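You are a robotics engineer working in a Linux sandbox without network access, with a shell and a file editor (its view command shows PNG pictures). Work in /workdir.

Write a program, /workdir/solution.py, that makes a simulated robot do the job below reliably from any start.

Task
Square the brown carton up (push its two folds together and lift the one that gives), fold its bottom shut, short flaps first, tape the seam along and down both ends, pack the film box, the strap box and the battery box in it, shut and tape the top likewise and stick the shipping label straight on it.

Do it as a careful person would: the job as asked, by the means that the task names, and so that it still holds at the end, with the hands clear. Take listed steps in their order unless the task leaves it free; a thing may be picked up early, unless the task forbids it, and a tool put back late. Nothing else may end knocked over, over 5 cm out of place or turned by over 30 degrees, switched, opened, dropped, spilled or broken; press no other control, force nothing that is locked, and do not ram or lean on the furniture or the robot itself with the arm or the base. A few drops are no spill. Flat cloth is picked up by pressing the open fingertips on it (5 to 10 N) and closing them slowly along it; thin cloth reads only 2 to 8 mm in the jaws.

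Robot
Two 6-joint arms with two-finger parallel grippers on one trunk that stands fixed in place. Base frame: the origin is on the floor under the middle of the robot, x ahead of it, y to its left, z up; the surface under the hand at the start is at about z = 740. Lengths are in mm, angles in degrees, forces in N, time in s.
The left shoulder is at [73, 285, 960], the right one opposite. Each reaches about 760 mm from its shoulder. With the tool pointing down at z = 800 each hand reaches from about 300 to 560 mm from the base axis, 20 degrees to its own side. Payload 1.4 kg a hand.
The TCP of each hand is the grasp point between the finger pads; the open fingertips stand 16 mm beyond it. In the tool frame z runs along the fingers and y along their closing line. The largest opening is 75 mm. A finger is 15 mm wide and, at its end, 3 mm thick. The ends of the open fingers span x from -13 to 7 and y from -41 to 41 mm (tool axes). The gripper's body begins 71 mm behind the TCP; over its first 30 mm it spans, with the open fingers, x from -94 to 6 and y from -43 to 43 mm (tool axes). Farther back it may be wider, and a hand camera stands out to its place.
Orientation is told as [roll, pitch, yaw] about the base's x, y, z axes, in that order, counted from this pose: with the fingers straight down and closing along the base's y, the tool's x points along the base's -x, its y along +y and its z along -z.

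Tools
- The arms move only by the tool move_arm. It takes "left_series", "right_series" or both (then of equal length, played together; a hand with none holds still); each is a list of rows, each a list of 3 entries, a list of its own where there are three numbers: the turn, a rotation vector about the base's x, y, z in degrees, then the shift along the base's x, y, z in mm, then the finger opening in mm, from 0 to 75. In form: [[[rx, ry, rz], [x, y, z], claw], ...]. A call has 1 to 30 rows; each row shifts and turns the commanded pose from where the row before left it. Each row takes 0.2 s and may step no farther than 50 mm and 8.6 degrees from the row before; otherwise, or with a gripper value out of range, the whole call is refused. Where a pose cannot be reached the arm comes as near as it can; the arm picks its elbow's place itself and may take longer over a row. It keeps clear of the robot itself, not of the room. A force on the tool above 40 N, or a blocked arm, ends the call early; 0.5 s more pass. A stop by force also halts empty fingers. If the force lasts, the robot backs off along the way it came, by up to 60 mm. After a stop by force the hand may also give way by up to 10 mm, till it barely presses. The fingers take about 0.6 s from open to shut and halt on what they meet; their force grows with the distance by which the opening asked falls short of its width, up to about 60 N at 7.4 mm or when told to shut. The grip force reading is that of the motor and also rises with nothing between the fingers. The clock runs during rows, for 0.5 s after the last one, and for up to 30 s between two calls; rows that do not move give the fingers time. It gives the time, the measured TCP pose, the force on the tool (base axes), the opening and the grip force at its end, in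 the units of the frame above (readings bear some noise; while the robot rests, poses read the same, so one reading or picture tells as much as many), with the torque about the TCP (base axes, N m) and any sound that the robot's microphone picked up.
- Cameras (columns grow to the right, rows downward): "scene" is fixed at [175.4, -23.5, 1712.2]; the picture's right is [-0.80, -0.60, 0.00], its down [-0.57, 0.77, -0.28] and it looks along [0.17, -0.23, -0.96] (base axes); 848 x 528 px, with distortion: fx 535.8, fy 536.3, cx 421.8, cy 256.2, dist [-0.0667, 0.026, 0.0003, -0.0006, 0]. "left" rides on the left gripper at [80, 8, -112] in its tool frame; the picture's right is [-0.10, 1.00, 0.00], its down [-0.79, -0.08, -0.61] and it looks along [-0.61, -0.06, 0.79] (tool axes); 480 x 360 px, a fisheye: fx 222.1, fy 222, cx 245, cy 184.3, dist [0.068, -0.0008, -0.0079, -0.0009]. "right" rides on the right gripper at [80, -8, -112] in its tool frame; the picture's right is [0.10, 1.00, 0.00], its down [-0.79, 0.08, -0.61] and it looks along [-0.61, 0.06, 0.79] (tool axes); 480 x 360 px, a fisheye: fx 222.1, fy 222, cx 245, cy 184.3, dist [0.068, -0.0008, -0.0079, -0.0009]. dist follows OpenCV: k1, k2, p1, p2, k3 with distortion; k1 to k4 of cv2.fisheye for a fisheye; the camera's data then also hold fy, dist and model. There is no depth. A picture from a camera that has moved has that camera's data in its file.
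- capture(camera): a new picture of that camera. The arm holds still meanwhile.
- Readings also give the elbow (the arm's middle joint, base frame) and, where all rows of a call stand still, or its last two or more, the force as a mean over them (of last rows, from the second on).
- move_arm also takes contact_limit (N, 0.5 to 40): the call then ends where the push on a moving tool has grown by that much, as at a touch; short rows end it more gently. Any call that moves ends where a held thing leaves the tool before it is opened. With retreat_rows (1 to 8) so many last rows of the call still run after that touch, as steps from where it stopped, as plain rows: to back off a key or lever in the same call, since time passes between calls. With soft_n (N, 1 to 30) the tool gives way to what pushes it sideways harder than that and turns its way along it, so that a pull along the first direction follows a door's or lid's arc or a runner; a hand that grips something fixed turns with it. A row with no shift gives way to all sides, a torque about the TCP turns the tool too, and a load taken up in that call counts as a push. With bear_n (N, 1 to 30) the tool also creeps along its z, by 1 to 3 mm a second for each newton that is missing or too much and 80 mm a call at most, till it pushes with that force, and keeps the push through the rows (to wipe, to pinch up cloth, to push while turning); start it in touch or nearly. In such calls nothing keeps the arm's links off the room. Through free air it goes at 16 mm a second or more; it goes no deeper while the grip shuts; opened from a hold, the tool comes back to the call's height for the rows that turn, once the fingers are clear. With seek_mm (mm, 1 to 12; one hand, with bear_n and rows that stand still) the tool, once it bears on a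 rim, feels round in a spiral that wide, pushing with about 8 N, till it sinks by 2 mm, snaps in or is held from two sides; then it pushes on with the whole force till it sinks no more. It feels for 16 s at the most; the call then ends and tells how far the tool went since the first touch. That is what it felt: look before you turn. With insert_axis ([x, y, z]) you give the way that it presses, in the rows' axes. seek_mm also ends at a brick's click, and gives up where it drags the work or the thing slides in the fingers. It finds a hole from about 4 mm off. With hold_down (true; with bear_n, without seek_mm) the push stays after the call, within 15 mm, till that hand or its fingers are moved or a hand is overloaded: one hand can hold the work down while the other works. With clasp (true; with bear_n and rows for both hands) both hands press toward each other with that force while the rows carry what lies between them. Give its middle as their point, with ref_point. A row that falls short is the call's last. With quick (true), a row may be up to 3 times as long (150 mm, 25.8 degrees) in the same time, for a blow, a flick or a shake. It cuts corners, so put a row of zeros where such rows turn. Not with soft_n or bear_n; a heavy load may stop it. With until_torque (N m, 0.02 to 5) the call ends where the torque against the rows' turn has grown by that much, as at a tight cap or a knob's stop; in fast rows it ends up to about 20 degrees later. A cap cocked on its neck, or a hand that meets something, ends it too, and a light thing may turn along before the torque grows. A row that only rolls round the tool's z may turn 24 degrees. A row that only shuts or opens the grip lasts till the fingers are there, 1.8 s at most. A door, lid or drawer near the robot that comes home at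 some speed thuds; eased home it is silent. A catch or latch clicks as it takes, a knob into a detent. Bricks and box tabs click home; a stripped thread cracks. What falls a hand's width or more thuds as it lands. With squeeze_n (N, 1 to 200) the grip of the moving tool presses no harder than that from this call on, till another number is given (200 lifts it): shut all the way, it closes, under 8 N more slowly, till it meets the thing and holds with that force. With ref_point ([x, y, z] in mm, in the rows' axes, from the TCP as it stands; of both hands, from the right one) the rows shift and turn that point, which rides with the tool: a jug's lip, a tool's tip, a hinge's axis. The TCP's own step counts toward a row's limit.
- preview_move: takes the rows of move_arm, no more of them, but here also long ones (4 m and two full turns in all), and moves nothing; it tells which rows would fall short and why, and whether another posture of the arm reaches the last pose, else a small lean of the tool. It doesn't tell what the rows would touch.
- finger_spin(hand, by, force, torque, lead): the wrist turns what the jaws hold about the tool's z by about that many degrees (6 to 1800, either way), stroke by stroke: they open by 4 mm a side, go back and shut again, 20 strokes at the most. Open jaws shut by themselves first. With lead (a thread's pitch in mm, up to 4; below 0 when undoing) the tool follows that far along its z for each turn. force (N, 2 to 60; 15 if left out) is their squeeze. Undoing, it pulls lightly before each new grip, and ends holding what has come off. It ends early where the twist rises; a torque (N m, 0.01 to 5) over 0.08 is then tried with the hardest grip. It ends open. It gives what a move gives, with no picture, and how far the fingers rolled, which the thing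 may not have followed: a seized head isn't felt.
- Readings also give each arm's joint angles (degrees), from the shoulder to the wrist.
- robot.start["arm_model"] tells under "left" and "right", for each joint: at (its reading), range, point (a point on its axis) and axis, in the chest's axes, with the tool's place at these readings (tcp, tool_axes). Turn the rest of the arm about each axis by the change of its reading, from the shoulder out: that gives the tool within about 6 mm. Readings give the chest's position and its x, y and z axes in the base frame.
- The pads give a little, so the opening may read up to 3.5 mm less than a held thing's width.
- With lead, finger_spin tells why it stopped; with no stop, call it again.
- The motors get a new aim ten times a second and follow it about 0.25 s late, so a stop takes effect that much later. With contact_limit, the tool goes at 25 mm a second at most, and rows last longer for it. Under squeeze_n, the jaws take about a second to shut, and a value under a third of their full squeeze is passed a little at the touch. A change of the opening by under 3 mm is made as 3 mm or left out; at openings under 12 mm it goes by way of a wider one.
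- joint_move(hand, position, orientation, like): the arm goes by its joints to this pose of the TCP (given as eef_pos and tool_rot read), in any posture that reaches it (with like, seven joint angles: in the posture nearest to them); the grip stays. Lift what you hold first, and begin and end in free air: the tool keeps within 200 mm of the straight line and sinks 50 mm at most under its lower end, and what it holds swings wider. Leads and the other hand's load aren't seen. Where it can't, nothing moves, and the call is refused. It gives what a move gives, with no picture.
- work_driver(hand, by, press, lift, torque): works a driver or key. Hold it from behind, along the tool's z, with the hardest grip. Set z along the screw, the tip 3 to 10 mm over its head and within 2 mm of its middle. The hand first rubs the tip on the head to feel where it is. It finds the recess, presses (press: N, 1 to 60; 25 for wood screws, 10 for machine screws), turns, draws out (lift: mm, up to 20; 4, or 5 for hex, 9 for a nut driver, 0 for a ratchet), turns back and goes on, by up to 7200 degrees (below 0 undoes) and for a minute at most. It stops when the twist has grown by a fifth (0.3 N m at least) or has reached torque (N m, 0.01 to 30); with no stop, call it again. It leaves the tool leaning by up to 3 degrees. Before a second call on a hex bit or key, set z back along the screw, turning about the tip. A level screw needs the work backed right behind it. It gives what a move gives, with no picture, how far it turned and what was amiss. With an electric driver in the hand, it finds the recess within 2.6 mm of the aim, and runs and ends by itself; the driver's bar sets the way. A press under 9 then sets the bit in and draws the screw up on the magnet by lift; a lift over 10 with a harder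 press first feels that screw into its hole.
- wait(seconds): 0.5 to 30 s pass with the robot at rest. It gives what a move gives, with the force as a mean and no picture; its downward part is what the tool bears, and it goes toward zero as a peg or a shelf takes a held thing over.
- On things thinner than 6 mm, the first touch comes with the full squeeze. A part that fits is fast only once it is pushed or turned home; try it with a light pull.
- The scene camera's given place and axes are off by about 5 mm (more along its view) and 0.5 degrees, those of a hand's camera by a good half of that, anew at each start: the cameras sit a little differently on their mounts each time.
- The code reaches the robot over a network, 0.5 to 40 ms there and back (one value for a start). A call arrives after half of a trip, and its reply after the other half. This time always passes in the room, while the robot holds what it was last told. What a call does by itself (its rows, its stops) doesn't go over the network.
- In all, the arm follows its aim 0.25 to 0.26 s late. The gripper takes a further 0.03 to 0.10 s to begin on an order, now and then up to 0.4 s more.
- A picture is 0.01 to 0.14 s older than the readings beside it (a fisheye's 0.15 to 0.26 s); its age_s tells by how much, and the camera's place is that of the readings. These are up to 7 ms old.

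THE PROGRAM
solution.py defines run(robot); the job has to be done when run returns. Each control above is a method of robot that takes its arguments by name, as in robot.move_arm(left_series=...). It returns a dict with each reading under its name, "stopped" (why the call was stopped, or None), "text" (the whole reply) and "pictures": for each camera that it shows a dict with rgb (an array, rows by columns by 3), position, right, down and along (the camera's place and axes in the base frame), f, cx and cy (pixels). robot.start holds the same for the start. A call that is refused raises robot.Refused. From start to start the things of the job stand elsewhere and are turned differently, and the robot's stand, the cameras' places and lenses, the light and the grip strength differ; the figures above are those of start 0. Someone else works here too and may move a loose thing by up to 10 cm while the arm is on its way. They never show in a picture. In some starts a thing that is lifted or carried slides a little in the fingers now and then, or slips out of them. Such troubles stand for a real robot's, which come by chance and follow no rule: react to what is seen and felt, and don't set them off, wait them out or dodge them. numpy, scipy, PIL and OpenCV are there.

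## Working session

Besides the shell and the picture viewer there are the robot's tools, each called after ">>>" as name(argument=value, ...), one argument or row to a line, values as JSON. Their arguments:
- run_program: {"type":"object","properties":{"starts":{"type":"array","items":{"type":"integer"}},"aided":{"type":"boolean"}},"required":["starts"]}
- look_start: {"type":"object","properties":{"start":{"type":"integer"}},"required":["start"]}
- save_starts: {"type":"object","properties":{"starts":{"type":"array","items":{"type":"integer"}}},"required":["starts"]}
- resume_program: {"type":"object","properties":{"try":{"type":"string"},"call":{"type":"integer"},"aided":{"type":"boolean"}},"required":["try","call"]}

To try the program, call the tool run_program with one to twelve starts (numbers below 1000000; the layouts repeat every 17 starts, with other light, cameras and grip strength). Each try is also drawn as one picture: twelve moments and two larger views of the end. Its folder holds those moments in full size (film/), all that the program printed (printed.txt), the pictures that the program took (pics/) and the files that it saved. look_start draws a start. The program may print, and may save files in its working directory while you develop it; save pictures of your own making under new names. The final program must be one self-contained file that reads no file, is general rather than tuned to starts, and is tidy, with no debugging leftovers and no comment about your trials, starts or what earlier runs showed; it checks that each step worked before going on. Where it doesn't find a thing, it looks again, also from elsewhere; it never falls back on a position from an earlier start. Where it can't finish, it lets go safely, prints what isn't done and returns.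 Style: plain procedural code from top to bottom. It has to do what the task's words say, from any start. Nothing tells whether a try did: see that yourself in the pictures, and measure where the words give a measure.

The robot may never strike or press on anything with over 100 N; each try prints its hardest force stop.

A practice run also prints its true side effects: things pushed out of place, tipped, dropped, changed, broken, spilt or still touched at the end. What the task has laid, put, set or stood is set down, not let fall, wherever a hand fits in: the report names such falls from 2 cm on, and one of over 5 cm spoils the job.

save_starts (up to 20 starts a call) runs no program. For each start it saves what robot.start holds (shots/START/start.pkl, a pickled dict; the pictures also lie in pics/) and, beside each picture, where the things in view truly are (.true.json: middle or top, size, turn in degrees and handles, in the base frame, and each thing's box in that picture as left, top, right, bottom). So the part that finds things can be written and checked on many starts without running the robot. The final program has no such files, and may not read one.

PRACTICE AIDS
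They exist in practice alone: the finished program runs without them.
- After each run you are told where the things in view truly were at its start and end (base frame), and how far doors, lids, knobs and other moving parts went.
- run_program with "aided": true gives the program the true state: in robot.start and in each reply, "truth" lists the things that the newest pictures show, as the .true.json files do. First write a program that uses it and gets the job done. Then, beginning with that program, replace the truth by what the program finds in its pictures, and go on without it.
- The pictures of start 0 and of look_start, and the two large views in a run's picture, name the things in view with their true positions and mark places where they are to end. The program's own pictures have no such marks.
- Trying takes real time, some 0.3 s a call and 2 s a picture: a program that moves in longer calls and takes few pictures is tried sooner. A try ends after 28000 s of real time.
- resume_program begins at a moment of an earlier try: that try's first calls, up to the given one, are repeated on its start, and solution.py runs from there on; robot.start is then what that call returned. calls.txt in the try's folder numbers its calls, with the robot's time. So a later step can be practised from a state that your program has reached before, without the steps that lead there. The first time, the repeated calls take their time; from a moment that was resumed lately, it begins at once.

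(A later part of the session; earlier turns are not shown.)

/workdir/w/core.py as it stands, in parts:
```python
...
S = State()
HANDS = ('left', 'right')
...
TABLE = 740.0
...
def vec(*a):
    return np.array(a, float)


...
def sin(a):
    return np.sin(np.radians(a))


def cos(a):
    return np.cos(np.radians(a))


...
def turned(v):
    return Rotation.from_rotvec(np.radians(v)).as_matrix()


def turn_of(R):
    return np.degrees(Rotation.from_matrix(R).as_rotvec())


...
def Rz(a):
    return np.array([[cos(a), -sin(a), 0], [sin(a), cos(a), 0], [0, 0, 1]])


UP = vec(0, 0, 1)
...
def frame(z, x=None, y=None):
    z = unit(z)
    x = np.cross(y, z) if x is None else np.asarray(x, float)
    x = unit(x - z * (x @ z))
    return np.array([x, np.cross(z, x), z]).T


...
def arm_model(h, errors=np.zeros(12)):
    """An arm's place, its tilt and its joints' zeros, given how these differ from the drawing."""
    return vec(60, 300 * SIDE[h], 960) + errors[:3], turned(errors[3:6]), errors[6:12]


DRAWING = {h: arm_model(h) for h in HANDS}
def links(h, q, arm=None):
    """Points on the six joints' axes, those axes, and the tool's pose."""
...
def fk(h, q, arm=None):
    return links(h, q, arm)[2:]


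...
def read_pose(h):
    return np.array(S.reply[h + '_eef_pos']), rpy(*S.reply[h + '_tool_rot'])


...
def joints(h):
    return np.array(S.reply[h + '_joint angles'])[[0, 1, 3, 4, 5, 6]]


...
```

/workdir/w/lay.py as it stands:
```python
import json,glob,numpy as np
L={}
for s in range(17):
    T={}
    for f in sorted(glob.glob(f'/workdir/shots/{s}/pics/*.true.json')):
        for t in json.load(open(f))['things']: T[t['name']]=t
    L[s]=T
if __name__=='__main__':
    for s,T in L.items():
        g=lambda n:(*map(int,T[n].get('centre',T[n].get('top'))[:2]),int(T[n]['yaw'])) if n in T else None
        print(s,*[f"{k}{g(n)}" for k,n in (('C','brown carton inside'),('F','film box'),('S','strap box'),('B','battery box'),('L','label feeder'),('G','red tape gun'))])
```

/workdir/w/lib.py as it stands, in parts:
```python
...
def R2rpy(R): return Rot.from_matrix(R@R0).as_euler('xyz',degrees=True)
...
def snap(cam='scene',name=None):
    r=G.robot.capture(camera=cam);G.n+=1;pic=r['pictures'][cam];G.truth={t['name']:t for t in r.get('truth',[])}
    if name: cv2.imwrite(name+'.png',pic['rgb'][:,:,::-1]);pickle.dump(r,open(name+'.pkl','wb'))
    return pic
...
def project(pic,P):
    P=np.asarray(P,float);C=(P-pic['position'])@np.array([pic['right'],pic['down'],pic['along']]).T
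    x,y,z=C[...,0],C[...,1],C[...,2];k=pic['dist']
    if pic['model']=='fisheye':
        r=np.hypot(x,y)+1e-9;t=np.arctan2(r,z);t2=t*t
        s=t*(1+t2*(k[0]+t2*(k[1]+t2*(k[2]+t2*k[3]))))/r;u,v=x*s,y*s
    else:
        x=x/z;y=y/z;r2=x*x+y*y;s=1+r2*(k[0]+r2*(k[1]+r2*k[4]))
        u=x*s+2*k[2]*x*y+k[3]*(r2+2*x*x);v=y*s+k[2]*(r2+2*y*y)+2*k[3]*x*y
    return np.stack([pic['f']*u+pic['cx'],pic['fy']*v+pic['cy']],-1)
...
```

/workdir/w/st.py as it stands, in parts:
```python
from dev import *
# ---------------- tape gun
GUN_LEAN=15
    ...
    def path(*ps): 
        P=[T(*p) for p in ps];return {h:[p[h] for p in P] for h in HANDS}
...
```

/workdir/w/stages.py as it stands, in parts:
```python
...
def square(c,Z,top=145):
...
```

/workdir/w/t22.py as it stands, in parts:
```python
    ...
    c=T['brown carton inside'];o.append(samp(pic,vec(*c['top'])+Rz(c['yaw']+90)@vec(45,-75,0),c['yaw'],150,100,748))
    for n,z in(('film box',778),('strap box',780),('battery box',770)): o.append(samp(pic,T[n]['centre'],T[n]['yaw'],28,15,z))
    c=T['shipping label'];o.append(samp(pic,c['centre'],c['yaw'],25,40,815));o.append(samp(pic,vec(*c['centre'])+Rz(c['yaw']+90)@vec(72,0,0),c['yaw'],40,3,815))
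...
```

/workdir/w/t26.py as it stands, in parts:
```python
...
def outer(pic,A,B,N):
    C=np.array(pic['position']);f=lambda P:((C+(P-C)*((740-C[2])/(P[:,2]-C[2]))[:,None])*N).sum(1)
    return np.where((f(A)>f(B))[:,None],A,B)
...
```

```bash
cd /workdir; cat > w/see.py <<'E'
from core import *  # DEV


# ------------------------------------------------------------------ cameras
def project(pic, P):
    x, y, z = np.moveaxis((P - pic['position']) @ pic['axes'], -1, 0)
    k = pic['dist']
    if pic['model'] == 'fisheye':
        r = np.hypot(x, y) + 1e-9
        t = np.minimum(np.arctan2(r, z), 1.5)
        u, v = np.array([x, y]) * t * np.polyval([*k[3::-1], 1], t * t) / r
    else:
        x, y = np.array([x, y]) / np.maximum(z, 1)
        r2 = x * x + y * y
        s = 1 + r2 * (k[0] + r2 * (k[1] + r2 * k[4]))
        u = x * s + 2 * k[2] * x * y + k[3] * (r2 + 2 * x * x)
        v = y * s + 2 * k[3] * x * y + k[2] * (r2 + 2 * y * y)
    return np.stack([pic['f'] * u + pic['cx'], pic['fy'] * v + pic['cy']], -1)


def placed(pic, errors):
    """The picture with its camera's place, corrected by the errors of the camera and its arm."""
    camera = pic['camera']
    p, R = (0, np.eye(3)) if camera == 'scene' else fk(camera, pic['joints'], arm_model(camera, errors[6:]))
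    return dict(pic, position=p + R @ (pic['place'] + errors[:3]), axes=R @ turned(errors[3:6]) @ pic['turn'])


def take(camera):
    """A new picture. Its tones are redness, blueness and lightness, counted from the table's."""
    S.reply = S.robot.capture(camera=camera)
    pic = dict(S.reply['pictures'][camera], camera=camera)
    pic['place'], pic['turn'] = np.array(pic['position']), np.array([pic['right'], pic['down'], pic['along']]).T
    if camera != 'scene':
        p, R = read_pose(camera)
        pic.update(place=(pic['place'] - p) @ R, turn=R.T @ pic['turn'], joints=joints(camera))
    r, g, b = np.log(cv2.GaussianBlur(pic['rgb'].astype(np.float32), (0, 0), 0.7) + 4).transpose(2, 0, 1)
    tones = np.dstack([r - g, b - g, g])
    teal = (abs(r - g + 0.4) < 0.22) & (abs(b - g) < 0.18) & (g > 4)
    if teal.mean() > 0.04 or camera not in S.teal:
        S.teal[camera] = np.median(tones[teal], axis=0) if teal.any() else vec(-0.34, -0.02, 4.8)
    pic['tones'] = (tones - S.teal[camera]).astype(np.float32)
    S.keep(pic)  # DEV
    return placed(pic, S.errors[camera])


def sample(image, uv):
    return cv2.remap(image, uv.astype(np.float32), None, cv2.INTER_LINEAR, borderValue=(9, 9, 9))


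COLOURS = {'table': ((-0.25, 0.16), (-0.09, 0.12), (-1.3, 0.6)),
           'floor': ((0.33, 0.55), (-0.2, 0.1), (-1.3, 0.6)),
           'brown': ((0.44, 0.8), (-0.58, -0.2), (-1.6, 0.6)),
           'green': ((-1.2, 0.2), (-0.7, -0.13), (-1.6, 0.6)),
           'blue': ((-1.2, 0.22), (0.17, 1.2), (-1.8, 0.6)),
           'cream': ((0.27, 0.5), (-0.19, 0.02), (-0.6, 1.2)),
           'white': ((0.22, 0.48), (-0.1, 0.12), (0.1, 1.2)),
           'dark': ((0.1, 0.48), (-0.1, 0.25), (-3, -0.35)),
           'orange': ((0.66, 1.1), (-1.6, -0.58), (-1.8, 0.6)),
           'red': ((1.12, 3), (-0.5, 0.2), (-2.5, 0.3))}


def coloured(tones, colour):
    low, high = np.array(COLOURS[colour]).T
    return ((tones > low) & (tones < high)).all(-1).astype(np.float32)


# ------------------------------------------------------------------ finding things
def block(x, y, z):
    return np.array([(a, b, c) for a in x for b in y for c in z], float)


def drum(x, y, radius, z):
    return np.array([(x + radius * cos(a), y + radius * sin(a), c) for a in range(0, 360, 20) for c in z])


def frame_of(place, z=0):
    """Turns coordinates of a thing at place (x, y, yaw) into those of the base."""
    return lambda *p: vec(place[0], place[1], z) + np.squeeze(np.array(p, float)) @ Rz(place[2]).T


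def plan_view(pic, centre, half, step):
    """The picture as it lies on the level plane through centre, with x down the rows."""
    grid = np.arange(-(half // step), half // step + 1) * step
    P = centre + np.dstack([*np.meshgrid(grid, grid, indexing='ij'), np.zeros((len(grid),) * 2)])
    return dict(tones=sample(pic['tones'], project(pic, P)), points=P, eye=pic['position'], step=step)


def paint(view, shape, place):
    """Which of a shape's layers each pixel of the view would show, 0 for none."""
    eye, corner = view['eye'], view['points'][0, 0]
    image = np.zeros(view['tones'].shape[:2], np.uint8)
    for number, (colour, solids) in enumerate(shape, 1):
        for solid in solids:
            rays = frame_of(place)(solid) - eye
            P = eye + rays * ((corner[2] - eye[2]) / np.minimum(rays[:, 2:], -5))
            outline = cv2.convexHull(((P - corner)[:, 1::-1] / view['step'] * 16).astype(np.int32))
            cv2.fillConvexPoly(image, outline, number, shift=4)
    return image


def evidence(view, shape):
    """For each layer of a shape, how far each pixel speaks for it or against it."""
    table = coloured(view['tones'], 'table')
    return [coloured(view['tones'], colour) - table for colour, solids in shape]


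def extent(shape):
    P = np.vstack([solid for colour, solids in shape for solid in solids])
    return (P[:, 2].min() + P[:, 2].max()) / 2, np.hypot(P[:, 0], P[:, 1]).max()


def search(pic, shape, near, reach, turn):
    """The rough place, within reach and turn of near, that suits a shape standing free on the table."""
    z, radius = extent(shape)
    half = radius * 1.3 + 40
    view, small = [plan_view(pic, vec(*near[:2], z), h, 4) for h in (half + reach, half)]
    inside = evidence(view, shape)
    around = coloured(view['tones'], 'table') - coloured(view['tones'], shape[0][0])
    best, rim = [], len(small['tones']) // 2
    for yaw in near[2] + np.arange(-turn, turn + 1, 6):
        image = paint(small, shape, (*near[:2], yaw))
        ring = cv2.dilate(image, np.ones((9, 9))).astype(bool) & ~cv2.dilate(image, np.ones((3, 3))).astype(bool)
        pairs = [(w, image == number) for number, w in enumerate(inside, 1)] + [(0.5 * around, ring)]
        score = sum(cv2.matchTemplate(w, mask.astype(np.float32), cv2.TM_CCORR) for w, mask in pairs)
        i, j = np.unravel_index(score.argmax(), score.shape)
        best.append((score.max(), *view['points'][i + rim, j + rim, :2], yaw))
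    return np.array(max(best)[1:])


def fit(pic, shape, place):
    """The best place near the given one, the share of the shape that has its colours there,
    and the share that shows bare table instead."""
    z, radius = extent(shape)
    view = plan_view(pic, vec(*place[:2], z), radius * 1.5 + 50, 1 + radius // 120 * 0.5)
    weights = evidence(view, shape)

    def shown(p):
        image = paint(view, shape, p)
        return np.concatenate([w[image == number] for number, w in enumerate(weights, 1)])

    ways = [np.array(w) * (1, 1, 60 / radius) for w in np.vstack([np.eye(3), -np.eye(3)])]
    score = shown(place).sum()
    for step in (8, 4, 2, 1):
        for _ in range(12):
            better, p = max(((shown(place + step * w).sum(), place + step * w) for w in ways), key=lambda t: t[0])
            if better <= score:
                break
            score, place = better, p
    return place, np.mean(shown(place) > 0), np.mean(shown(place) < 0)


def locate(pic, shape, near, reach=110, turn=30):
    return fit(pic, shape, search(pic, shape, near, reach, turn))


BOXES = {'film box': ('green', vec(114, 56, 38)), 'strap box': ('cream', vec(100, 50, 40)),
         'battery box': ('blue', vec(76, 48, 30))}
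SHAPES = {name: [(colour, [block(*np.outer(size[:2], (-0.5, 0.5)), (TABLE, TABLE + size[2]))])]
          for name, (colour, size) in BOXES.items()}
SHAPES['flat carton'] = [('brown', [block((-125, 125), (-183, 183), (745, 751))])]
SHAPES['tape gun'] = [('orange', [drum(37, 8, 54, (745, 793))]),
                      ('red', [drum(37, 8, 35, (796,)), block((-150, -26), (-29, -5), (754, 784))])]
SHAPES['label'] = [('dark', [block((-34, 85), (-60, 60), (TABLE, 813))]),
                   ('white', [block((-57, 57), (-38, 38), (815,))])]


# ------------------------------------------------------------------ calibration
SPREAD = {'scene': [6] * 3 + [0.5] * 3, 'landmarks': [50, 50, 10] + [20] * 4}
SPREAD['left'] = SPREAD['right'] = [2.5] * 3 + [0.3] * 3 + [9, 9, 5, 0.7, 0.7, 0.1] + [1, 1, 1, 2.5, 2, 4]


def landmarks(marks):
    """Points on the edges of the flat carton and of the table, and the edges' outward normals."""
    carton = [(x, s * (185 if abs(x) < 50 else 182), 750 - 2.5 * s, 0, s, 0)
              for x in (-110, -90, -70, -30, -10, 10, 30, 70, 90, 110) for s in (1, -1)]
    carton += [(s * 126, y, 752.5, s, 0, 0) for y in range(-175, 25, 12) for s in (1, -1)]
    carton += [(s * 124, y, 747, s, 0, 0) for y in range(50, 180, 20) for s in (1, -1)]
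    carton = np.array(carton, float)
    near, far, right, left = marks[3:]
    table = [(x, y, TABLE, s, 0, 0) for x, s in ((near, -1), (far, 1)) for y in np.linspace(right + 30, left - 30, 40)]
    table += [(x, y, TABLE, 0, s, 0) for y, s in ((right, -1), (left, 1)) for x in np.linspace(near + 30, far - 30, 24)]
    both = np.vstack([np.c_[frame_of(marks)(carton[:, :3]), carton[:, 3:] @ Rz(marks[2]).T], table])
    return both[:, :3], both[:, 3:], np.arange(len(both)) < len(carton)


def edges(pic, marks, reach):
    """Looks across each landmark for its edge: which were found, where, and the way across."""
    P, normal, of_carton = landmarks(marks)
    uv = project(pic, P)
    across = (project(pic, P + np.cross(normal, UP)) - uv)[:, ::-1] * (1, -1)
    across *= np.sign(((project(pic, P + normal) - uv) * across).sum(1, keepdims=True))
    across /= np.linalg.norm(across, axis=1, keepdims=True) + 1e-9
    steps = np.arange(-reach - 4, reach + 4.1, 0.5)
    lines = uv[:, None] + steps[:, None] * across[:, None]
    tones, rgb = sample(pic['tones'], lines), sample(pic['rgb'].astype(np.float32), lines)
    brown, table, floor = [coloured(tones, colour) for colour in ('brown', 'table', 'floor')]

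    def ahead(a, n):
        return np.roll(a, -n, 1)

    fits = np.where(of_carton[:, None], ahead(brown, -5) * ahead(brown, -8) * (1 - ahead(brown, 5)) * ahead(table, 8),
                    ahead(table, -5) * ahead(table, -8) * ahead(floor, 5) * ahead(floor, 8))
    signal = np.where(of_carton[:, None], rgb[..., 0], rgb[..., 1] - rgb[..., 0])
    drop = ahead(signal, -2) - ahead(signal, 2)
    best = (drop * fits)[:, 8:-8].argmax(1) + 8
    rows, around = np.arange(len(P))[:, None], best[:, None] + np.arange(-3, 4)
    weight = np.maximum(drop[rows, around] - 0.3 * drop[rows, best[:, None]], 1e-9)
    offset = (weight * steps[around]).sum(1) / weight.sum(1)
    found = (drop * fits)[rows[:, 0], best] > 10
    return found, (uv + across * offset[:, None])[found], across[found]


def calibrate(pics, marks):
    """Finds the errors of arms and cameras with which all pictures agree about the landmarks.
    Returns the landmarks and the pixels by which they still disagree."""
    cuts = np.cumsum([len(s) for s in SPREAD.values()])[:-1]
    spread = np.concatenate(list(SPREAD.values()))

    def parts(x):
        errors = dict(zip(SPREAD, np.split(x * spread, cuts)))
        return errors, marks + errors['landmarks']

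    def misses(x, seen):
        errors, now = parts(x)
        P = landmarks(now)[0]
        return np.concatenate([((project(placed(pic, errors[pic['camera']]), P[found]) - uv) * across).sum(1)
                               for pic, (found, uv, across) in zip(pics, seen)])

    x = np.zeros(len(spread))
    for reach in (40, 30, 20, 12, 8, 5, 3, 3):
        errors, now = parts(x)
        seen = [edges(placed(pic, errors[pic['camera']]), now, reach) for pic in pics]
        miss = misses(x, seen)
        slope = np.array([misses(x + d, seen) - miss for d in np.eye(len(x)) * 0.01]).T / 0.01
        step = np.zeros(len(x))
        for _ in range(8):
            weighted = slope.T * (0.5 / (1 + ((miss + slope @ step) / (0.2 * reach)) ** 2))
            step = -np.linalg.solve(weighted @ slope + np.eye(len(x)), weighted @ miss + x)
        x += step
    S.errors, now = parts(x)
    S.arm = {h: arm_model(h, S.errors[h][6:]) for h in HANDS}
    return now, np.median(abs(miss)), [found.sum() for found, uv, across in seen]


def table_edges(pic):
    """Its near, far, right and left edge, as far as the picture shows the table."""
    view = plan_view(pic, vec(550, -200, TABLE), 900, 4)
    table = cv2.morphologyEx(coloured(view['tones'], 'table'), cv2.MORPH_OPEN, np.ones((5, 5)))
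    P = view['points'][table > 0]
    return np.r_[np.percentile(P[:, 0], (0.2, 99.8)), np.percentile(P[:, 1], (0.2, 99.8))]
E
cat > w/vt.py <<'E'
"""offline helpers: feed recorded pictures through see.take"""
import sys,pickle,json,glob,time;sys.path.insert(0,'/workdir/w')
from see import *
import see
from lib import R2rpy,I,loadpic
np.set_printoptions(precision=1,suppress=True,linewidth=200)
def reset():
    S.arm=dict(DRAWING);S.teal={};S.errors={k:np.zeros(len(v)) for k,v in SPREAD.items()};S.keep=lambda p:None
class Fake:
    def __init__(s,r): s.r=r
    def capture(s,camera): return s.r
def feed(d):
    r=dict(pictures={d['cam']:d['pic']})
    for h in d.get('pose',{}): r[h+'_eef_pos']=d['pose'][h][0];r[h+'_tool_rot']=R2rpy(d['pose'][h][1]);r[h+'_joint angles']=np.insert(d['q'][h],2,0)
    S.robot=Fake(r);return take(d['cam'])
def overlay(pic,shape,place,im=None,col=(0,0,255)):
    im=pic['rgb'][:,:,::-1].copy() if im is None else im
    for c,solids in shape:
        for s in solids:
            H=cv2.convexHull((project(pic,frame_of(place)(s))*16).astype(np.int32));cv2.polylines(im,[H],True,col,1,cv2.LINE_AA,4)
    return im
E
cat > w/t27.py <<'E'
from vt import *
M=pickle.load(open('/workdir/w/M.pkl','rb'));rng=np.random.default_rng(0)
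for s in (21,25,33):
    D=pickle.load(open(f'/workdir/runs/071_start{s}/D.pkl','rb'));Ms=[m for m in M if m['s']==s]
    for sub in (range(13),(0,4,8,12),(1,3,6,9,11),(2,5,7,10)):
        reset();P=[feed(d) for d in D[1:]]
        if len(sub)==13: print('teal',np.std([np.median(p['tones'][coloured(p['tones'],'table')>0],0)+0 for p in P[1:14]],0)*100)
        t=time.time();b,q,bad=locate(P[0],SHAPES['flat carton'],vec(430,-230,0),250,48);e=table_edges(P[0]);t1=time.time()-t
        now,mad,n=calibrate([P[0]]+[P[1+k] for k in sub]+[P[14+k] for k in sub],np.r_[b,e])
        # frame shift against the truth
        m=Ms[0];dc=now[:2]-m['c'][:2];E=[]
        for p,m in zip(P[1:],Ms):
            pic=placed(p,S.errors[p['camera']]);Q=pic['axes']@(np.array([m['pic'][k] for k in('right','down','along')]))
            tcp=pic['position']+Q@(m['p']-m['pic']['position']);E.append(np.r_[tcp-m['p']-m['x'][:3]-vec(*dc,0),turn_of(Q@turned(m['x'][3:]).T)])
        print(s,len(sub),'b',b,round(q,2),'->',now,'mad %.2f'%mad,min(n),'shift',dc,'rms',np.sqrt(np.mean(np.square(E),0)),'t %.1f %.1f'%(t1,time.time()-t))
E
cd w; python3 t27.py
```

```text
teal [0.  0.  0.2]
21 13 b [ 440. -172.    3.] 0.99 -> [ 433.8 -167.7    3.   201.9  898.  -727.4  466.8] mad 0.39 59 shift [ 0.9 -0.8] rms [1.6 2.4 1.4 0.3 0.4 0.2] t 0.2 1.9
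21 4 b [ 440. -172.    3.] 0.99 -> [ 435.4 -167.6    2.9  203.5  899.4 -727.5  466.4] mad 0.27 74 shift [ 2.5 -0.7] rms [2.5 3.3 2.3 0.3 0.4 0.3] t 0.1 0.7
21 5 b [ 440. -172.    3.] 0.99 -> [ 433.8 -167.9    3.1  201.9  897.4 -728.1  464.8] mad 0.29 66 shift [ 0.8 -1. ] rms [2.3 3.  1.9 0.4 0.3 0.2] t 0.1 0.9
21 4 b [ 440. -172.    3.] 0.99 -> [ 434.9 -166.1    2.9  202.5  899.6 -725.4  468.9] mad 0.27 59 shift [1.9 0.8] rms [2.2 2.6 1.9 0.3 0.3 0.2] t 0.1 0.7
teal [0.1 0.  0.3]
25 13 b [ 470. -238.    0.] 0.99 -> [ 468.2 -229.5   -1.3  296.   992.3 -821.5  370.9] mad 0.44 54 shift [-5.5  2.5] rms [2.  3.1 2.  0.3 0.2 0.3] t 0.1 1.8
25 4 b [ 470. -238.    0.] 0.99 -> [ 469.  -231.9   -1.2  297.2  993.6 -826.4  367.3] mad 0.19 71 shift [-4.7  0.1] rms [2.  3.3 2.2 0.4 0.2 0.3] t 0.1 0.7
25 5 b [ 470. -238.    0.] 0.99 -> [ 469.4 -229.9   -1.2  297.1  993.6 -824.9  369.3] mad 0.27 53 shift [-4.3  2.1] rms [2.5 3.1 2.4 0.3 0.2 0.3] t 0.1 0.8
25 4 b [ 470. -238.    0.] 0.99 -> [ 468.7 -231.3   -1.5  296.4  993.4 -826.3  368. ] mad 0.26 60 shift [-5.   0.7] rms [1.9 3.5 2.4 0.4 0.4 0.4] t 0.1 0.7
teal [0.1 0.  0.3]
33 13 b [ 396.  -134.     0.3] 0.96 -> [ 386.9 -127.4    0.1  245.3  940.  -763.6  428.9] mad 0.43 45 shift [-5.1  8.6] rms [1.9 2.  2.3 0.3 0.4 0.2] t 0.1 1.8
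33 4 b [ 396.  -134.     0.3] 0.96 -> [ 387.5 -127.     0.1  245.8  940.  -758.9  428.1] mad 0.22 45 shift [-4.5  9. ] rms [2.9 2.4 2.6 0.2 0.4 0.2] t 0.1 0.7
33 5 b [ 396.  -134.     0.3] 0.96 -> [ 389.  -127.8    0.2  247.7  942.3 -762.   426.9] mad 0.28 60 shift [-3.   8.2] rms [2.1 2.7 2.6 0.4 0.4 0.2] t 0.1 0.8
33 4 b [ 396.  -134.     0.3] 0.96 -> [ 386.8 -129.3    0.2  245.3  939.6 -760.1  425.7] mad 0.27 48 shift [-5.2  6.7] rms [2.1 3.1 2.8 0.5 0.5 0.3] t 0.1 0.7
```

```bash
cd /workdir/w; cat > t28.py <<'E'
from vt import *
from lay import L
reset();rng=np.random.default_rng(0)
D=pickle.load(open(f'/workdir/runs/071_start33/D.pkl','rb'));PICS={'left':feed(D[2]),'right':feed(D[20])};SC=feed(D[1])
LAY=[vec(290,-158,0,150,850,-770,430),vec(530,-325,-12,350,1050,-870,330),vec(347,-325,24,150,850,-920,280),vec(498,-172,-9,350,1050,-770,430)]
for h in HANDS:
    s=SIDE[h];sp=np.r_[SPREAD[h]]
    work=[(vec(420,-200+100*s,z),R) for z in(780,900) for R in (rpy(0,-20,0),rpy(-45*s,-20,0),rpy(0,-50,-70 if s>0 else 20),rpy(0,-30,90*s*-1),frame((0,-.9,-.4),x=(0,.4,-.9)) if s>0 else frame((1,0,0),x=(0,0,-1)))]
    work+=[(vec(450,150,790),rpy(0,-10,a)) for a in(-60,60)]+[(vec(500,150,815),rpy(0,-75,0)@Rz(90))] if s>0 else [(vec(400,-560,770),rpy(0,0,0)),(vec(420,-50,780),rpy(0,-10,90))]
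    G=[]
    for p,R in work:
        q=ik(h,p,R)[0];G.append(np.array([(fk(h,q,arm_model(h,(d*sp)[6:]*.01))[0]-fk(h,q)[0])/.01 for d in np.eye(18)]).T)
    G=np.vstack(G);C=[]
    while len(C)<500:
        p=vec(*rng.integers((30,-45,90),(52,25,99))*10);a=rng.integers((-5,-5,-12),(6,4,13))*10;R=rpy(*a);q,m=ik(h,p,R)
        pts=np.array([*links(h,q)[0][3:],p+R@vec(80,0,-112),p+R@vec(-94,0,-80)])
        if m<12 or pts[:,0].min()<250 or pts[:,0].max()>570 or pts[:,2].min()<900 or ik(h,p+vec(0,0,1010-p[2]),R)[1]<3: continue
        pic=dict(PICS[h],joints=q);H=[];nb=[]
        for lay in LAY:
            P,N,oc=landmarks(lay);p0=placed(pic,np.zeros(18));uv=project(p0,P)
            ok=(uv[:,0]>10)&(uv[:,0]<470)&(uv[:,1]>10)&(np.linalg.norm(uv-(245,184),axis=1)<240)&((uv[:,1]<140+1.3*abs(uv[:,0]-245))&(uv[:,1]<250)|(abs(uv[:,0]-245)>125))&(uv[:,1]<350)&(P[:,0]>190)&((P[:,0]<700)|(abs(P[:,1]-lay[6])<250))
            n=(project(p0,P+np.cross(N,UP))-uv)[:,::-1]*(1,-1);n/=np.linalg.norm(n,axis=1)[:,None]+1e-9
            J=np.array([((project(placed(pic,d*sp*.01),P)-uv)*n).sum(1)/.01 for d in np.eye(18)]).T[ok]*.5
            Jq=J[:,12:]/sp[12:]*.13   # backlash in this picture
            H.append(J.T@np.linalg.solve(np.eye(len(J))+Jq@Jq.T,J));nb.append((ok&oc).sum())
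        if min(nb)>=25: C.append((p,a,q,np.array(H),nb))
    cost=lambda ks:np.mean([np.trace(G@np.linalg.inv(np.eye(18)+sum(C[k][3][l] for k in ks))@G.T) for l in range(4)])/len(G)
    ks=list(range(5))
    for it in range(3):
        for i in range(5): ks[i]=min(range(len(C)),key=lambda k:cost(ks[:i]+[k]+ks[i+1:]))
    print(h,'rms',cost(ks)**.5,'random',np.mean([cost(rng.integers(0,500,5))**.5 for _ in range(20)]))
    for k in sorted(ks,key=lambda k:C[k][2][5]): print(C[k][0],C[k][1],I(C[k][2]),C[k][4])
E
time python3 t28.py; cat > t29.py <<'E'
from vt import *
from lay import L
GUN={0:(364,-666),2:(464,-666),9:(364,-516),10:(564,-616),12:(414,-666),15:(564,-516),4:(414,-466),8:(514,-566),16:(464,-516)}
ims=[]
for s in (17,19,26,27,29,32,21,25,33):
    D=pickle.load(open(glob.glob(f'/workdir/runs/07[01]_start{s}/D.pkl')[0],'rb'));reset();pic=feed(D[0] if 'pic' in D[0] else D[1]);T=L[s%17];im=None;o=[]
    c=T['brown carton inside'];tr={'flat carton':np.r_[(vec(*c['top'])+Rz(c['yaw']+90)@vec(45,-75,0))[:2],c['yaw']+90],'tape gun':vec(*GUN[s%17],10),'label':vec(*T['shipping label']['centre'][:2],T['shipping label']['yaw']+90)}
    for n in BOXES: tr[n]=vec(*T[n]['centre'][:2],T[n]['yaw'])
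    t=time.time()
    for n,v in tr.items():
        p,q,bad=locate(pic,SHAPES[n],vec(480,-200,0),550,90 if n in BOXES else 180);e=p-v
        e[2]=(e[2]+90)%180-90 if n in BOXES or n=='flat carton' else (e[2]+180)%360-180
        o.append(f'{n[:4]}{I(e)} {q:.2f}/{bad:.2f}');im=overlay(pic,SHAPES[n],p,im,(0,255,255))
    print(s,*o,'%.1fs'%(time.time()-t))
    u,v=project(pic,vec(450,-200,760));ims.append(cv2.getRectSubPix(im,(700,420),(float(u),float(v))))
cv2.imwrite('a.png',np.vstack([np.hstack([ims[0],ims[2]]),np.hstack([ims[4],ims[5]])]))
E
python3 t29.py
```

```text
left rms 1.4240284086415422 random 2.263957220089593
[330. -30. 910.] [   0  -40 -120] [41 29 87 55 51 -76] [np.int64(31), np.int64(48), np.int64(63), np.int64(34)]
[390.  90. 980.] [ 30 -10 -40] [44 28 73 71 121 5] [np.int64(36), np.int64(42), np.int64(37), np.int64(40)]
[430. 170. 900.] [-30 -50   0] [9 3 138 -14 67 6] [np.int64(25), np.int64(62), np.int64(32), np.int64(51)]
[420. 230. 920.] [-50  30  30] [-13 35 96 58 34 27] [np.int64(28), np.int64(48), np.int64(29), np.int64(53)]
[ 350. -240.  950.] [-40  30  30] [51 48 66 26 61 103] [np.int64(33), np.int64(43), np.int64(47), np.int64(30)]
right rms 1.3646144853868651 random 2.115105953191809
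[ 480. -360.  900.] [-50 -40 110] [-24 16 121 14 34 -99] [np.int64(36), np.int64(32), np.int64(26), np.int64(62)]
[ 320. -190.  930.] [-10  20 110] [44 3 119 56 112 -68] [np.int64(35), np.int64(30), np.int64(32), np.int64(54)]
[ 400. -450.  940.] [-10   0  20] [-16 24 85 65 98 -37] [np.int64(35), np.int64(45), np.int64(41), np.int64(41)]
[ 380. -290.  920.] [ 50  30 -70] [-27 4 141 8 39 70] [np.int64(28), np.int64(33), np.int64(31), np.int64(47)]
[410.  20. 980.] [ 20 -20 -60] [46 30 68 66 114 99] [np.int64(36), np.int64(59), np.int64(61), np.int64(67)]
17 flat[-3 -7 0] 1.00/0.00 tape[-2 -10 1] 0.83/0.00 labe[-445 -544 137] 0.88/0.00 film[-1 -4 2] 0.88/0.00 stra[-4 -2 0] 0.96/0.00 batt[-5 0 2] 0.79/0.01 0.9s
19 flat[2 4 0] 0.97/0.00 tape[3 9 2] 0.77/0.00 labe[-405 -728 -69] 0.72/0.00 film[1 3 1] 0.90/0.00 stra[3 1 1] 0.95/0.00 batt[2 2 1] 0.81/0.02 0.9s
26 flat[-2 -7 1] 0.99/0.00 tape[-2 -6 1] 0.81/0.00 labe[-420 -664 101] 0.89/0.00 film[0 -4 -2] 0.87/0.00 stra[361 -116 22] 0.98/0.00 batt[0 -4 0] 0.81/0.01 0.9s
27 flat[-5 -7 0] 0.98/0.00 tape[-6 -4 1] 0.81/0.00 labe[-5 -8 0] 0.84/0.06 film[-4 -8 0] 0.89/0.01 stra[-4 -7 -1] 0.95/0.00 batt[-4 -7 1] 0.84/0.00 0.9s
29 flat[-15 -3 0] 0.60/0.01 tape[-14 -2 -1] 0.70/0.00 labe[-13 -10 -3] 0.62/0.10 film[-12 -7 -2] 0.59/0.01 stra[262 161 73] 0.93/0.00 batt[235 -130 11] 0.00/0.00 0.9s
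32 flat[4 1 0] 0.98/0.00 tape[4 5 1] 0.77/0.00 labe[285 -704 82] 0.51/0.00 film[4 3 0] 0.85/0.00 stra[5 2 0] 0.89/0.00 batt[5 2 1] 0.73/0.04 0.8s
21 flat[6 -6 0] 0.99/0.00 tape[7 -6 1] 0.82/0.00 labe[-486 -779 27] 0.87/0.00 film[7 -5 1] 0.88/0.00 stra[168 156 2] 0.98/0.00 batt[5 -3 0] 0.82/0.00 0.9s
25 flat[-4 -5 0] 0.99/0.00 tape[-2 -5 1] 0.82/0.00 labe[-507 -668 119] 0.87/0.00 film[-3 -4 2] 0.89/0.00 stra[-3 -3 1] 0.96/0.00 batt[-3 -2 1] 0.83/0.00 0.9s
33 flat[3 2 0] 0.97/0.00 tape[32 -18 62] 0.56/0.00 labe[8 8 -62] 0.52/0.08 film[4 5 -3] 0.83/0.01 stra[424 -412 -28] 0.99/0.00 batt[5 5 4] 0.73/0.05 0.9s
real	0m47.106s
user	0m46.914s
sys	0m0.078s
```

View /workdir/w/a.png

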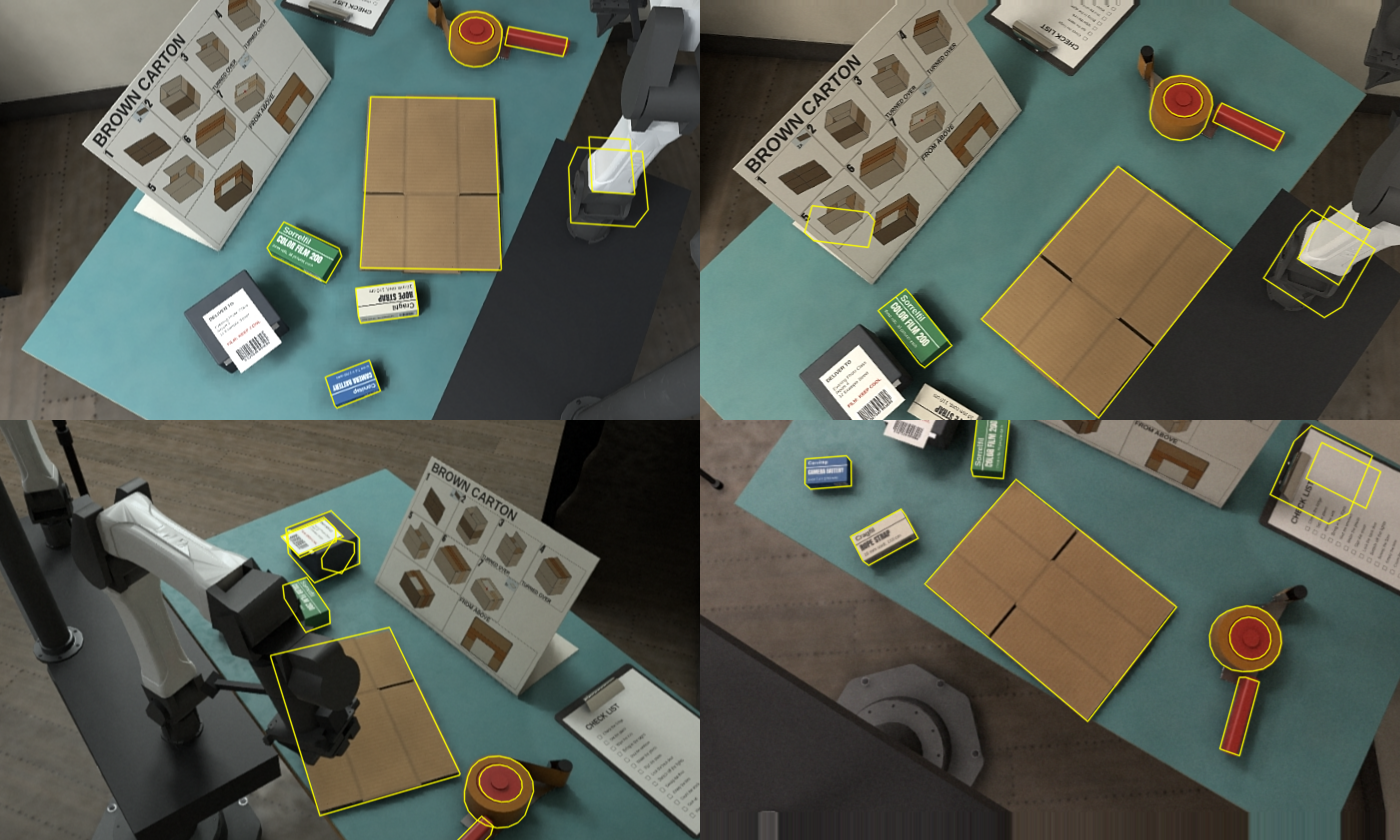

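```bash
cd /workdir/w; python3 - <<'E'
s=open('see.py').read()
s=s.replace('''        pairs = [(w, image == number) for number, w in enumerate(inside, 1)] + [(0.5 * around, ring)]
        score = sum(cv2.matchTemplate(w, mask.astype(np.float32), cv2.TM_CCORR) for w, mask in pairs)
''','''        pairs = [(w, image == number) for number, w in enumerate(inside, 1)] + [(0.7 * around, ring)]
        score = sum(cv2.matchTemplate(w, np.float32(mask / (mask.sum() + 1)), cv2.TM_CCORR) for w, mask in pairs)
''')
open('see.py','w').write(s)
E
sed -i 's/np.hstack(\[ims\[0\],ims\[2\]\]),np.hstack(\[ims\[4\],ims\[5\]\])/np.hstack([ims[8],ims[6]])/' t29.py; python3 t29.py; python3 - <<'E'
import sys;sys.path.insert(0,'/workdir/w')
from vt import *
from lay import L
for s in (17,19,26,27,29,32,21,25,33):
    D=pickle.load(open(glob.glob(f'/workdir/runs/07[01]_start{s}/D.pkl')[0],'rb'));reset();pic=feed(D[0] if 'pic' in D[0] else D[1]);T=L[s%17]
    p=fit(pic,SHAPES['label'],vec(*T['shipping label']['centre'][:2],T['shipping label']['yaw']+90))[0]
    v=plan_view(pic,vec(*p[:2],780),200,1);im=paint(v,SHAPES['label'],p);np.set_printoptions(precision=2)
    print(s,*[np.percentile(v['tones'][cv2.erode((im==k).astype(np.uint8),np.ones((7,7)))>0],[15,85],axis=0).T.ravel() for k in(1,2)])
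E
```

```text
17 flat[-3 -6 1] 1.00/0.00 tape[-2 -10 1] 0.83/0.00 labe[-3 1 0] 0.81/0.04 film[-1 -4 2] 0.88/0.00 stra[-4 -2 0] 0.96/0.00 batt[-6 -1 2] 0.80/0.01 1.0s
19 flat[2 4 0] 0.97/0.00 tape[3 9 2] 0.77/0.00 labe[-1 2 1] 0.65/0.06 film[1 4 -1] 0.89/0.01 stra[3 1 0] 0.95/0.00 batt[2 2 1] 0.81/0.02 0.9s
26 flat[-2 -7 1] 0.99/0.00 tape[-2 -6 1] 0.81/0.00 labe[-1 -6 -1] 0.67/0.03 film[0 -4 -2] 0.87/0.00 stra[1 -5 -1] 0.96/0.00 batt[0 -4 0] 0.81/0.01 0.9s
27 flat[-5 -7 0] 0.98/0.00 tape[-6 -4 1] 0.81/0.00 labe[-5 -8 0] 0.84/0.06 film[-4 -8 0] 0.89/0.01 stra[-4 -7 -1] 0.95/0.00 batt[-4 -7 1] 0.84/0.00 1.0s
29 flat[-15 -3 0] 0.60/0.01 tape[-14 -2 -1] 0.70/0.00 labe[-14 -10 -4] 0.62/0.10 film[-12 -7 -2] 0.59/0.01 stra[262 161 74] 0.93/0.00 batt[235 -130 11] 0.00/0.00 1.0s
32 flat[4 1 0] 0.98/0.00 tape[4 5 1] 0.77/0.00 labe[3 0 -1] 0.59/0.05 film[4 3 1] 0.85/0.00 stra[5 2 0] 0.89/0.00 batt[5 2 -1] 0.73/0.04 0.9s
21 flat[6 -6 0] 0.99/0.00 tape[7 -6 1] 0.82/0.00 labe[6 -3 0] 0.69/0.04 film[7 -6 2] 0.88/0.00 stra[6 -4 -1] 0.97/0.00 batt[5 -3 0] 0.82/0.00 1.0s
25 flat[-4 -5 0] 0.99/0.00 tape[-2 -5 1] 0.82/0.00 labe[-4 -2 0] 0.78/0.04 film[-3 -4 2] 0.89/0.00 stra[-3 -3 1] 0.96/0.00 batt[-3 -2 1] 0.83/0.00 1.0s
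33 flat[3 2 0] 0.97/0.00 tape[21 -15 44] 0.56/0.00 labe[8 8 -62] 0.52/0.08 film[4 5 -3] 0.83/0.01 stra[6 4 -1] 0.61/0.00 batt[5 5 4] 0.73/0.05 1.0s
17 [ 0.29  0.31  0.04  0.06 -0.46 -0.35] [ 0.37  0.38 -0.02 -0.01  0.34  0.59]
19 [ 0.24  0.31  0.03  0.05 -0.56 -0.29] [ 0.33  0.34 -0.02 -0.    0.47  0.74]
26 [ 0.28  0.31  0.    0.05 -1.24 -0.29] [ 0.32  0.33 -0.01  0.02  0.38  0.71]
27 [ 0.28  0.31  0.03  0.05 -0.51 -0.38] [ 0.35  0.36 -0.02 -0.    0.35  0.65]
29 [ 0.13  0.28 -0.03  0.04 -1.41 -0.04] [ 0.31  0.32 -0.01  0.01  0.6   0.82]
32 [ 0.24  0.31 -0.05  0.04 -1.29 -0.15] [ 0.32  0.33 -0.02 -0.    0.52  0.78]
21 [ 0.29  0.31  0.04  0.06 -0.45 -0.31] [ 0.35  0.35 -0.02 -0.    0.4   0.71]
25 [ 0.29  0.31  0.03  0.05 -0.48 -0.34] [ 0.33  0.34 -0.02 -0.    0.39  0.69]
33 [ 0.1   0.27 -0.01  0.06 -1.61 -0.14] [ 0.31  0.32 -0.02 -0.01  0.46  0.72]
```

View /workdir/w/a.png

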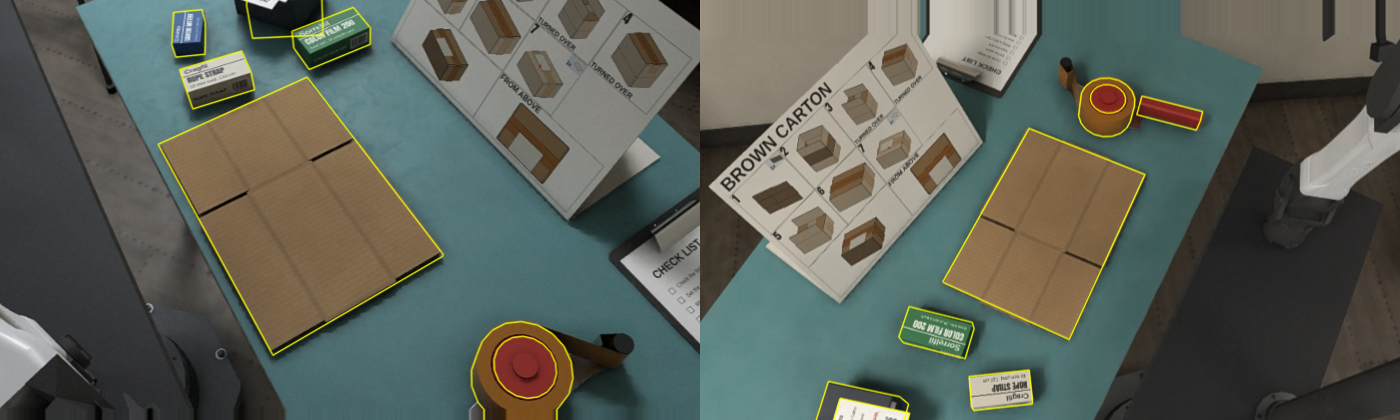

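```bash
cd /workdir
for r in 050 054 059 064 065; do echo "== $r"; tail -n +3 runs/${r}_start15/solution.py; done; cut -c1-170 runs/021_start15/log.txt | head -60
```

```text
== 050
def run(robot):
    init(robot);snap()
    c,yaw=walls();S.look=c
    move(swing=True,left=at((330,250,1050),rpy(0,-40,-20),claw=0))
    putgun();snap();truth('gun')
    c2=vec(470,-170,819)
    quarter(c,yaw,c2,0)
    c,yaw=walls() or (c2,0)
    quarter(vec(c[0],c[1],819),yaw,vec(420,-190,795),0)
    park();shot('end');walls();truth('carton','gun')
== 054
def run(robot):
    init(robot);snap()
    c,yaw=walls();S.look=c+vec(0,60,0);B=boxes();f=dict(centre=(676,196),yaw=-80)
    fixed=[(c,yaw,vec(158,228,179)),(f['centre'],f['yaw'],vec(120,165,76))]
    for n in SIZE:
        fetch(n,B,fixed);del B[n]
        pack(n,c,yaw)
    park();shot('end');truth('box');S.look=c
    t=S.truth['brown carton'];yaw=t['yaw']+90;c=vec(*t['centre'])-Rz(yaw)@vec(77,0,0);print(c,yaw)
    foldshort(c,yaw,842,40)
    foldlong(c,yaw,846)
== 059
def pos():
    snap();t=S.truth['brown carton'];yaw=t['yaw']+90;c=vec(*t['centre'])-Rz(yaw)@vec(77,0,0);print(c,yaw);S.look=c+vec(0,0,50);return c,yaw
def run(robot):
    init(robot)
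    c,yaw=pos();park('right')
    crease(c,yaw,846,1)
    c,yaw=pos()
    crease(c,yaw,846,-1)
    park('left');shot('end');ang()
== 064
def pos():
    snap()
    for n,d in (('',77),(' back wall',77),(' left wall',112),(' right wall',112)):
        if 'brown carton'+n in S.truth: t=S.truth['brown carton'+n];print(n,t)
    t=S.truth['brown carton'];yaw=t['yaw']+90;c=vec(*t['centre'])-Rz(yaw)@vec(77,0,0);print(c,yaw);S.look=c+vec(0,0,50);return c,(yaw+45)%90-45
def run(robot):
    init(robot)
    c,yaw=pos()
    takegun((549,-501),29)
    strip(c,yaw,848)
    putgun();park();c,yaw=pos();c2=vec(440,-200,0)
    spin(c,yaw,848,79,88,c2,90+yaw);park();c,yaw=pos()
    spin(c,yaw,848,114,54,c2,90+yaw);park();c,yaw=pos();shot('end')
== 065
def run(robot):
    init(robot);c,yaw=vec(439,-204,0),1;S.look=vec(439,-204,840)
    takegun((545,-499),30)
    strip(c,yaw,848)
    putgun();park();shot('end');ang()
[ 466.8 -146.7  740. ]
   ang  bawa=143 lewa=37 riwa=37 
 t=45.2 r tip[459 -203 883] err[1 -2 10] [2 0 0] F[4 -2 4] f[ 1.8  1.6 -5.1] w50.7 q[1 24 99 38 62 8] 
   ang  bawa=79 lewa=101 riwa=101 
   ang  bawa=79 lewa=101 riwa=101 
 t=52.8 r tip[467 -150 859] err[3 3 16] [3 -2 1] F[-6 -2 2] f[ 1.   0.3 -5.8] w50.5 q[11 27 99 31 73 17] 
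   ang  bawa=54 lewa=126 riwa=126 ([466.0, -135.0, 742.0], -97.0, 0)
 t=54.1 r tip[469 -134 844] err[3 7 16] [4 -2 1] F[-7 -2 2] f[ 0.8 -0.9 -5.6] w50.7 q[15 30 98 31 78 21] 
   ang  bawa=45 lewa=135 riwa=135 ([466.0, -135.0, 742.0], -97.0, 0)
   ang  bawa=87 lewa=93 riwa=93 
walls [('right wall', [450.0, -244.0, 819.0]), ('left wall', [478.0, -22.0, 819.0]), ('back wall', [465.0, -130.0, 895.0])]
 t=88.5 r tip[371 -108 882] err[-2 -2 0] [0 1 0] F[-2 2 3] f[ 5.8  3.8 -3.3] w75.0 q[32 -5 164 -35 103 112] 
 t=93.0 r tip[386 -109 938] err[3 -1 7] [1 -3 -1] F[0 1 -4] f[ 1.   1.4 -3. ] w2.9 q[30 -16 158 -22 102 110] 
   ang  bawa=87 lewa=93 riwa=93 
 t=96.3 r tip[441 -146 1023] err[-2 -1 -2] [-1 0 0] F[-7 1 -5] f[-0.9  0.3  0.8] w2.7 q[8 15 80 71 73 99] 
   ang  babofl=-8 bawa=92 lewa=88 riwa=88 ([330.0, -156.0, 859.0], -88.0, 68)
 t=99.8 r tip[515 -143 976] err[0 1 25] [0 -4 0] F[-9 1 3] f[ 1.1  3.  -5.4] w2.7 q[7 29 73 62 72 97] 
   ang  babofl=16 batofl=4 bawa=91 lewa=89 riwa=89 ([376.0, -156.0, 866.0], -87.0, 90)
   ang  babofl=2 frtofl=2 lewa=89 riwa=89 ([359.0, -156.0, 866.0], -87.0, 90)
walls [('', [359.0, -156.0, 866.0]), ('right wall', [441.0, -266.0, 866.0]), ('left wall', [431.0, -42.0, 866.0])]
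walls [('', [359.0, -156.0, 866.0]), ('right wall', [441.0, -266.0, 866.0]), ('left wall', [431.0, -42.0, 866.0])]
 t=116.7 l tip[439 -93 884] err[6 -14 18] [-3 -3 0] F[4 -4 4] f[-0.2  0.4 -2.2] w0.0 q[41 38 80 28 84 41] 
 t=116.7 r tip[445 -221 889] err[6 8 22] [2 -2 0] F[1 2 6] f[ 2.1  1.7 -7.7] w0.0 q[-1 18 105 35 62 -3] 
   ang  babofl=2 bawa=92 lebofl=124 lewa=88 ribofl=120 riwa=88 ([362.0, -157.0, 866.0], -87.0, 90)
   ang  babofl=2 bawa=92 lebofl=73 lewa=88 ribofl=72 riwa=88 ([360.0, -155.0, 866.0], -87.0, 90)
walls [('', [360.0, -155.0, 866.0]), ('left wall', [431.0, -42.0, 866.0]), ('right wall', [443.0, -265.0, 866.0]), ('back wall', [514.0, -151.0, 866.0])]
 t=136.0 l tip[362 -152 962] err[-50 -8 52] [-4 5 -6] F[-16 12 15] f[ 10.  -12.6 -13.4] w0.0 q[48 28 83 25 74 45] 
 t=136.0 r tip[541 -186 959] err[77 -20 48] [-2 -21 -3] F[18 -3 8] f[-9.6  2.2 -5.7] w0.0 q[1 20 97 18 56 -1] 
   ang  babofl=9 batofl=6 bawa=90 frbofl=9 frtofl=-5 lebofl=73 lewa=90 ribofl=72 riwa=90 ([367.0, -158.0, 866.0], -96.0, 90)
   ang  babofl=10 batofl=1 bawa=90 frbofl=10 lebofl=74 lewa=90 ribofl=74 riwa=90 ([387.0, -138.0, 901.0], -112.0, 81)
walls [('', [387.0, -138.0, 901.0]), ('back wall', [528.0, -195.0, 926.0]), ('right wall', [416.0, -271.0, 912.0]), ('left wall', [500.0, -63.0, 915.0])]
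```

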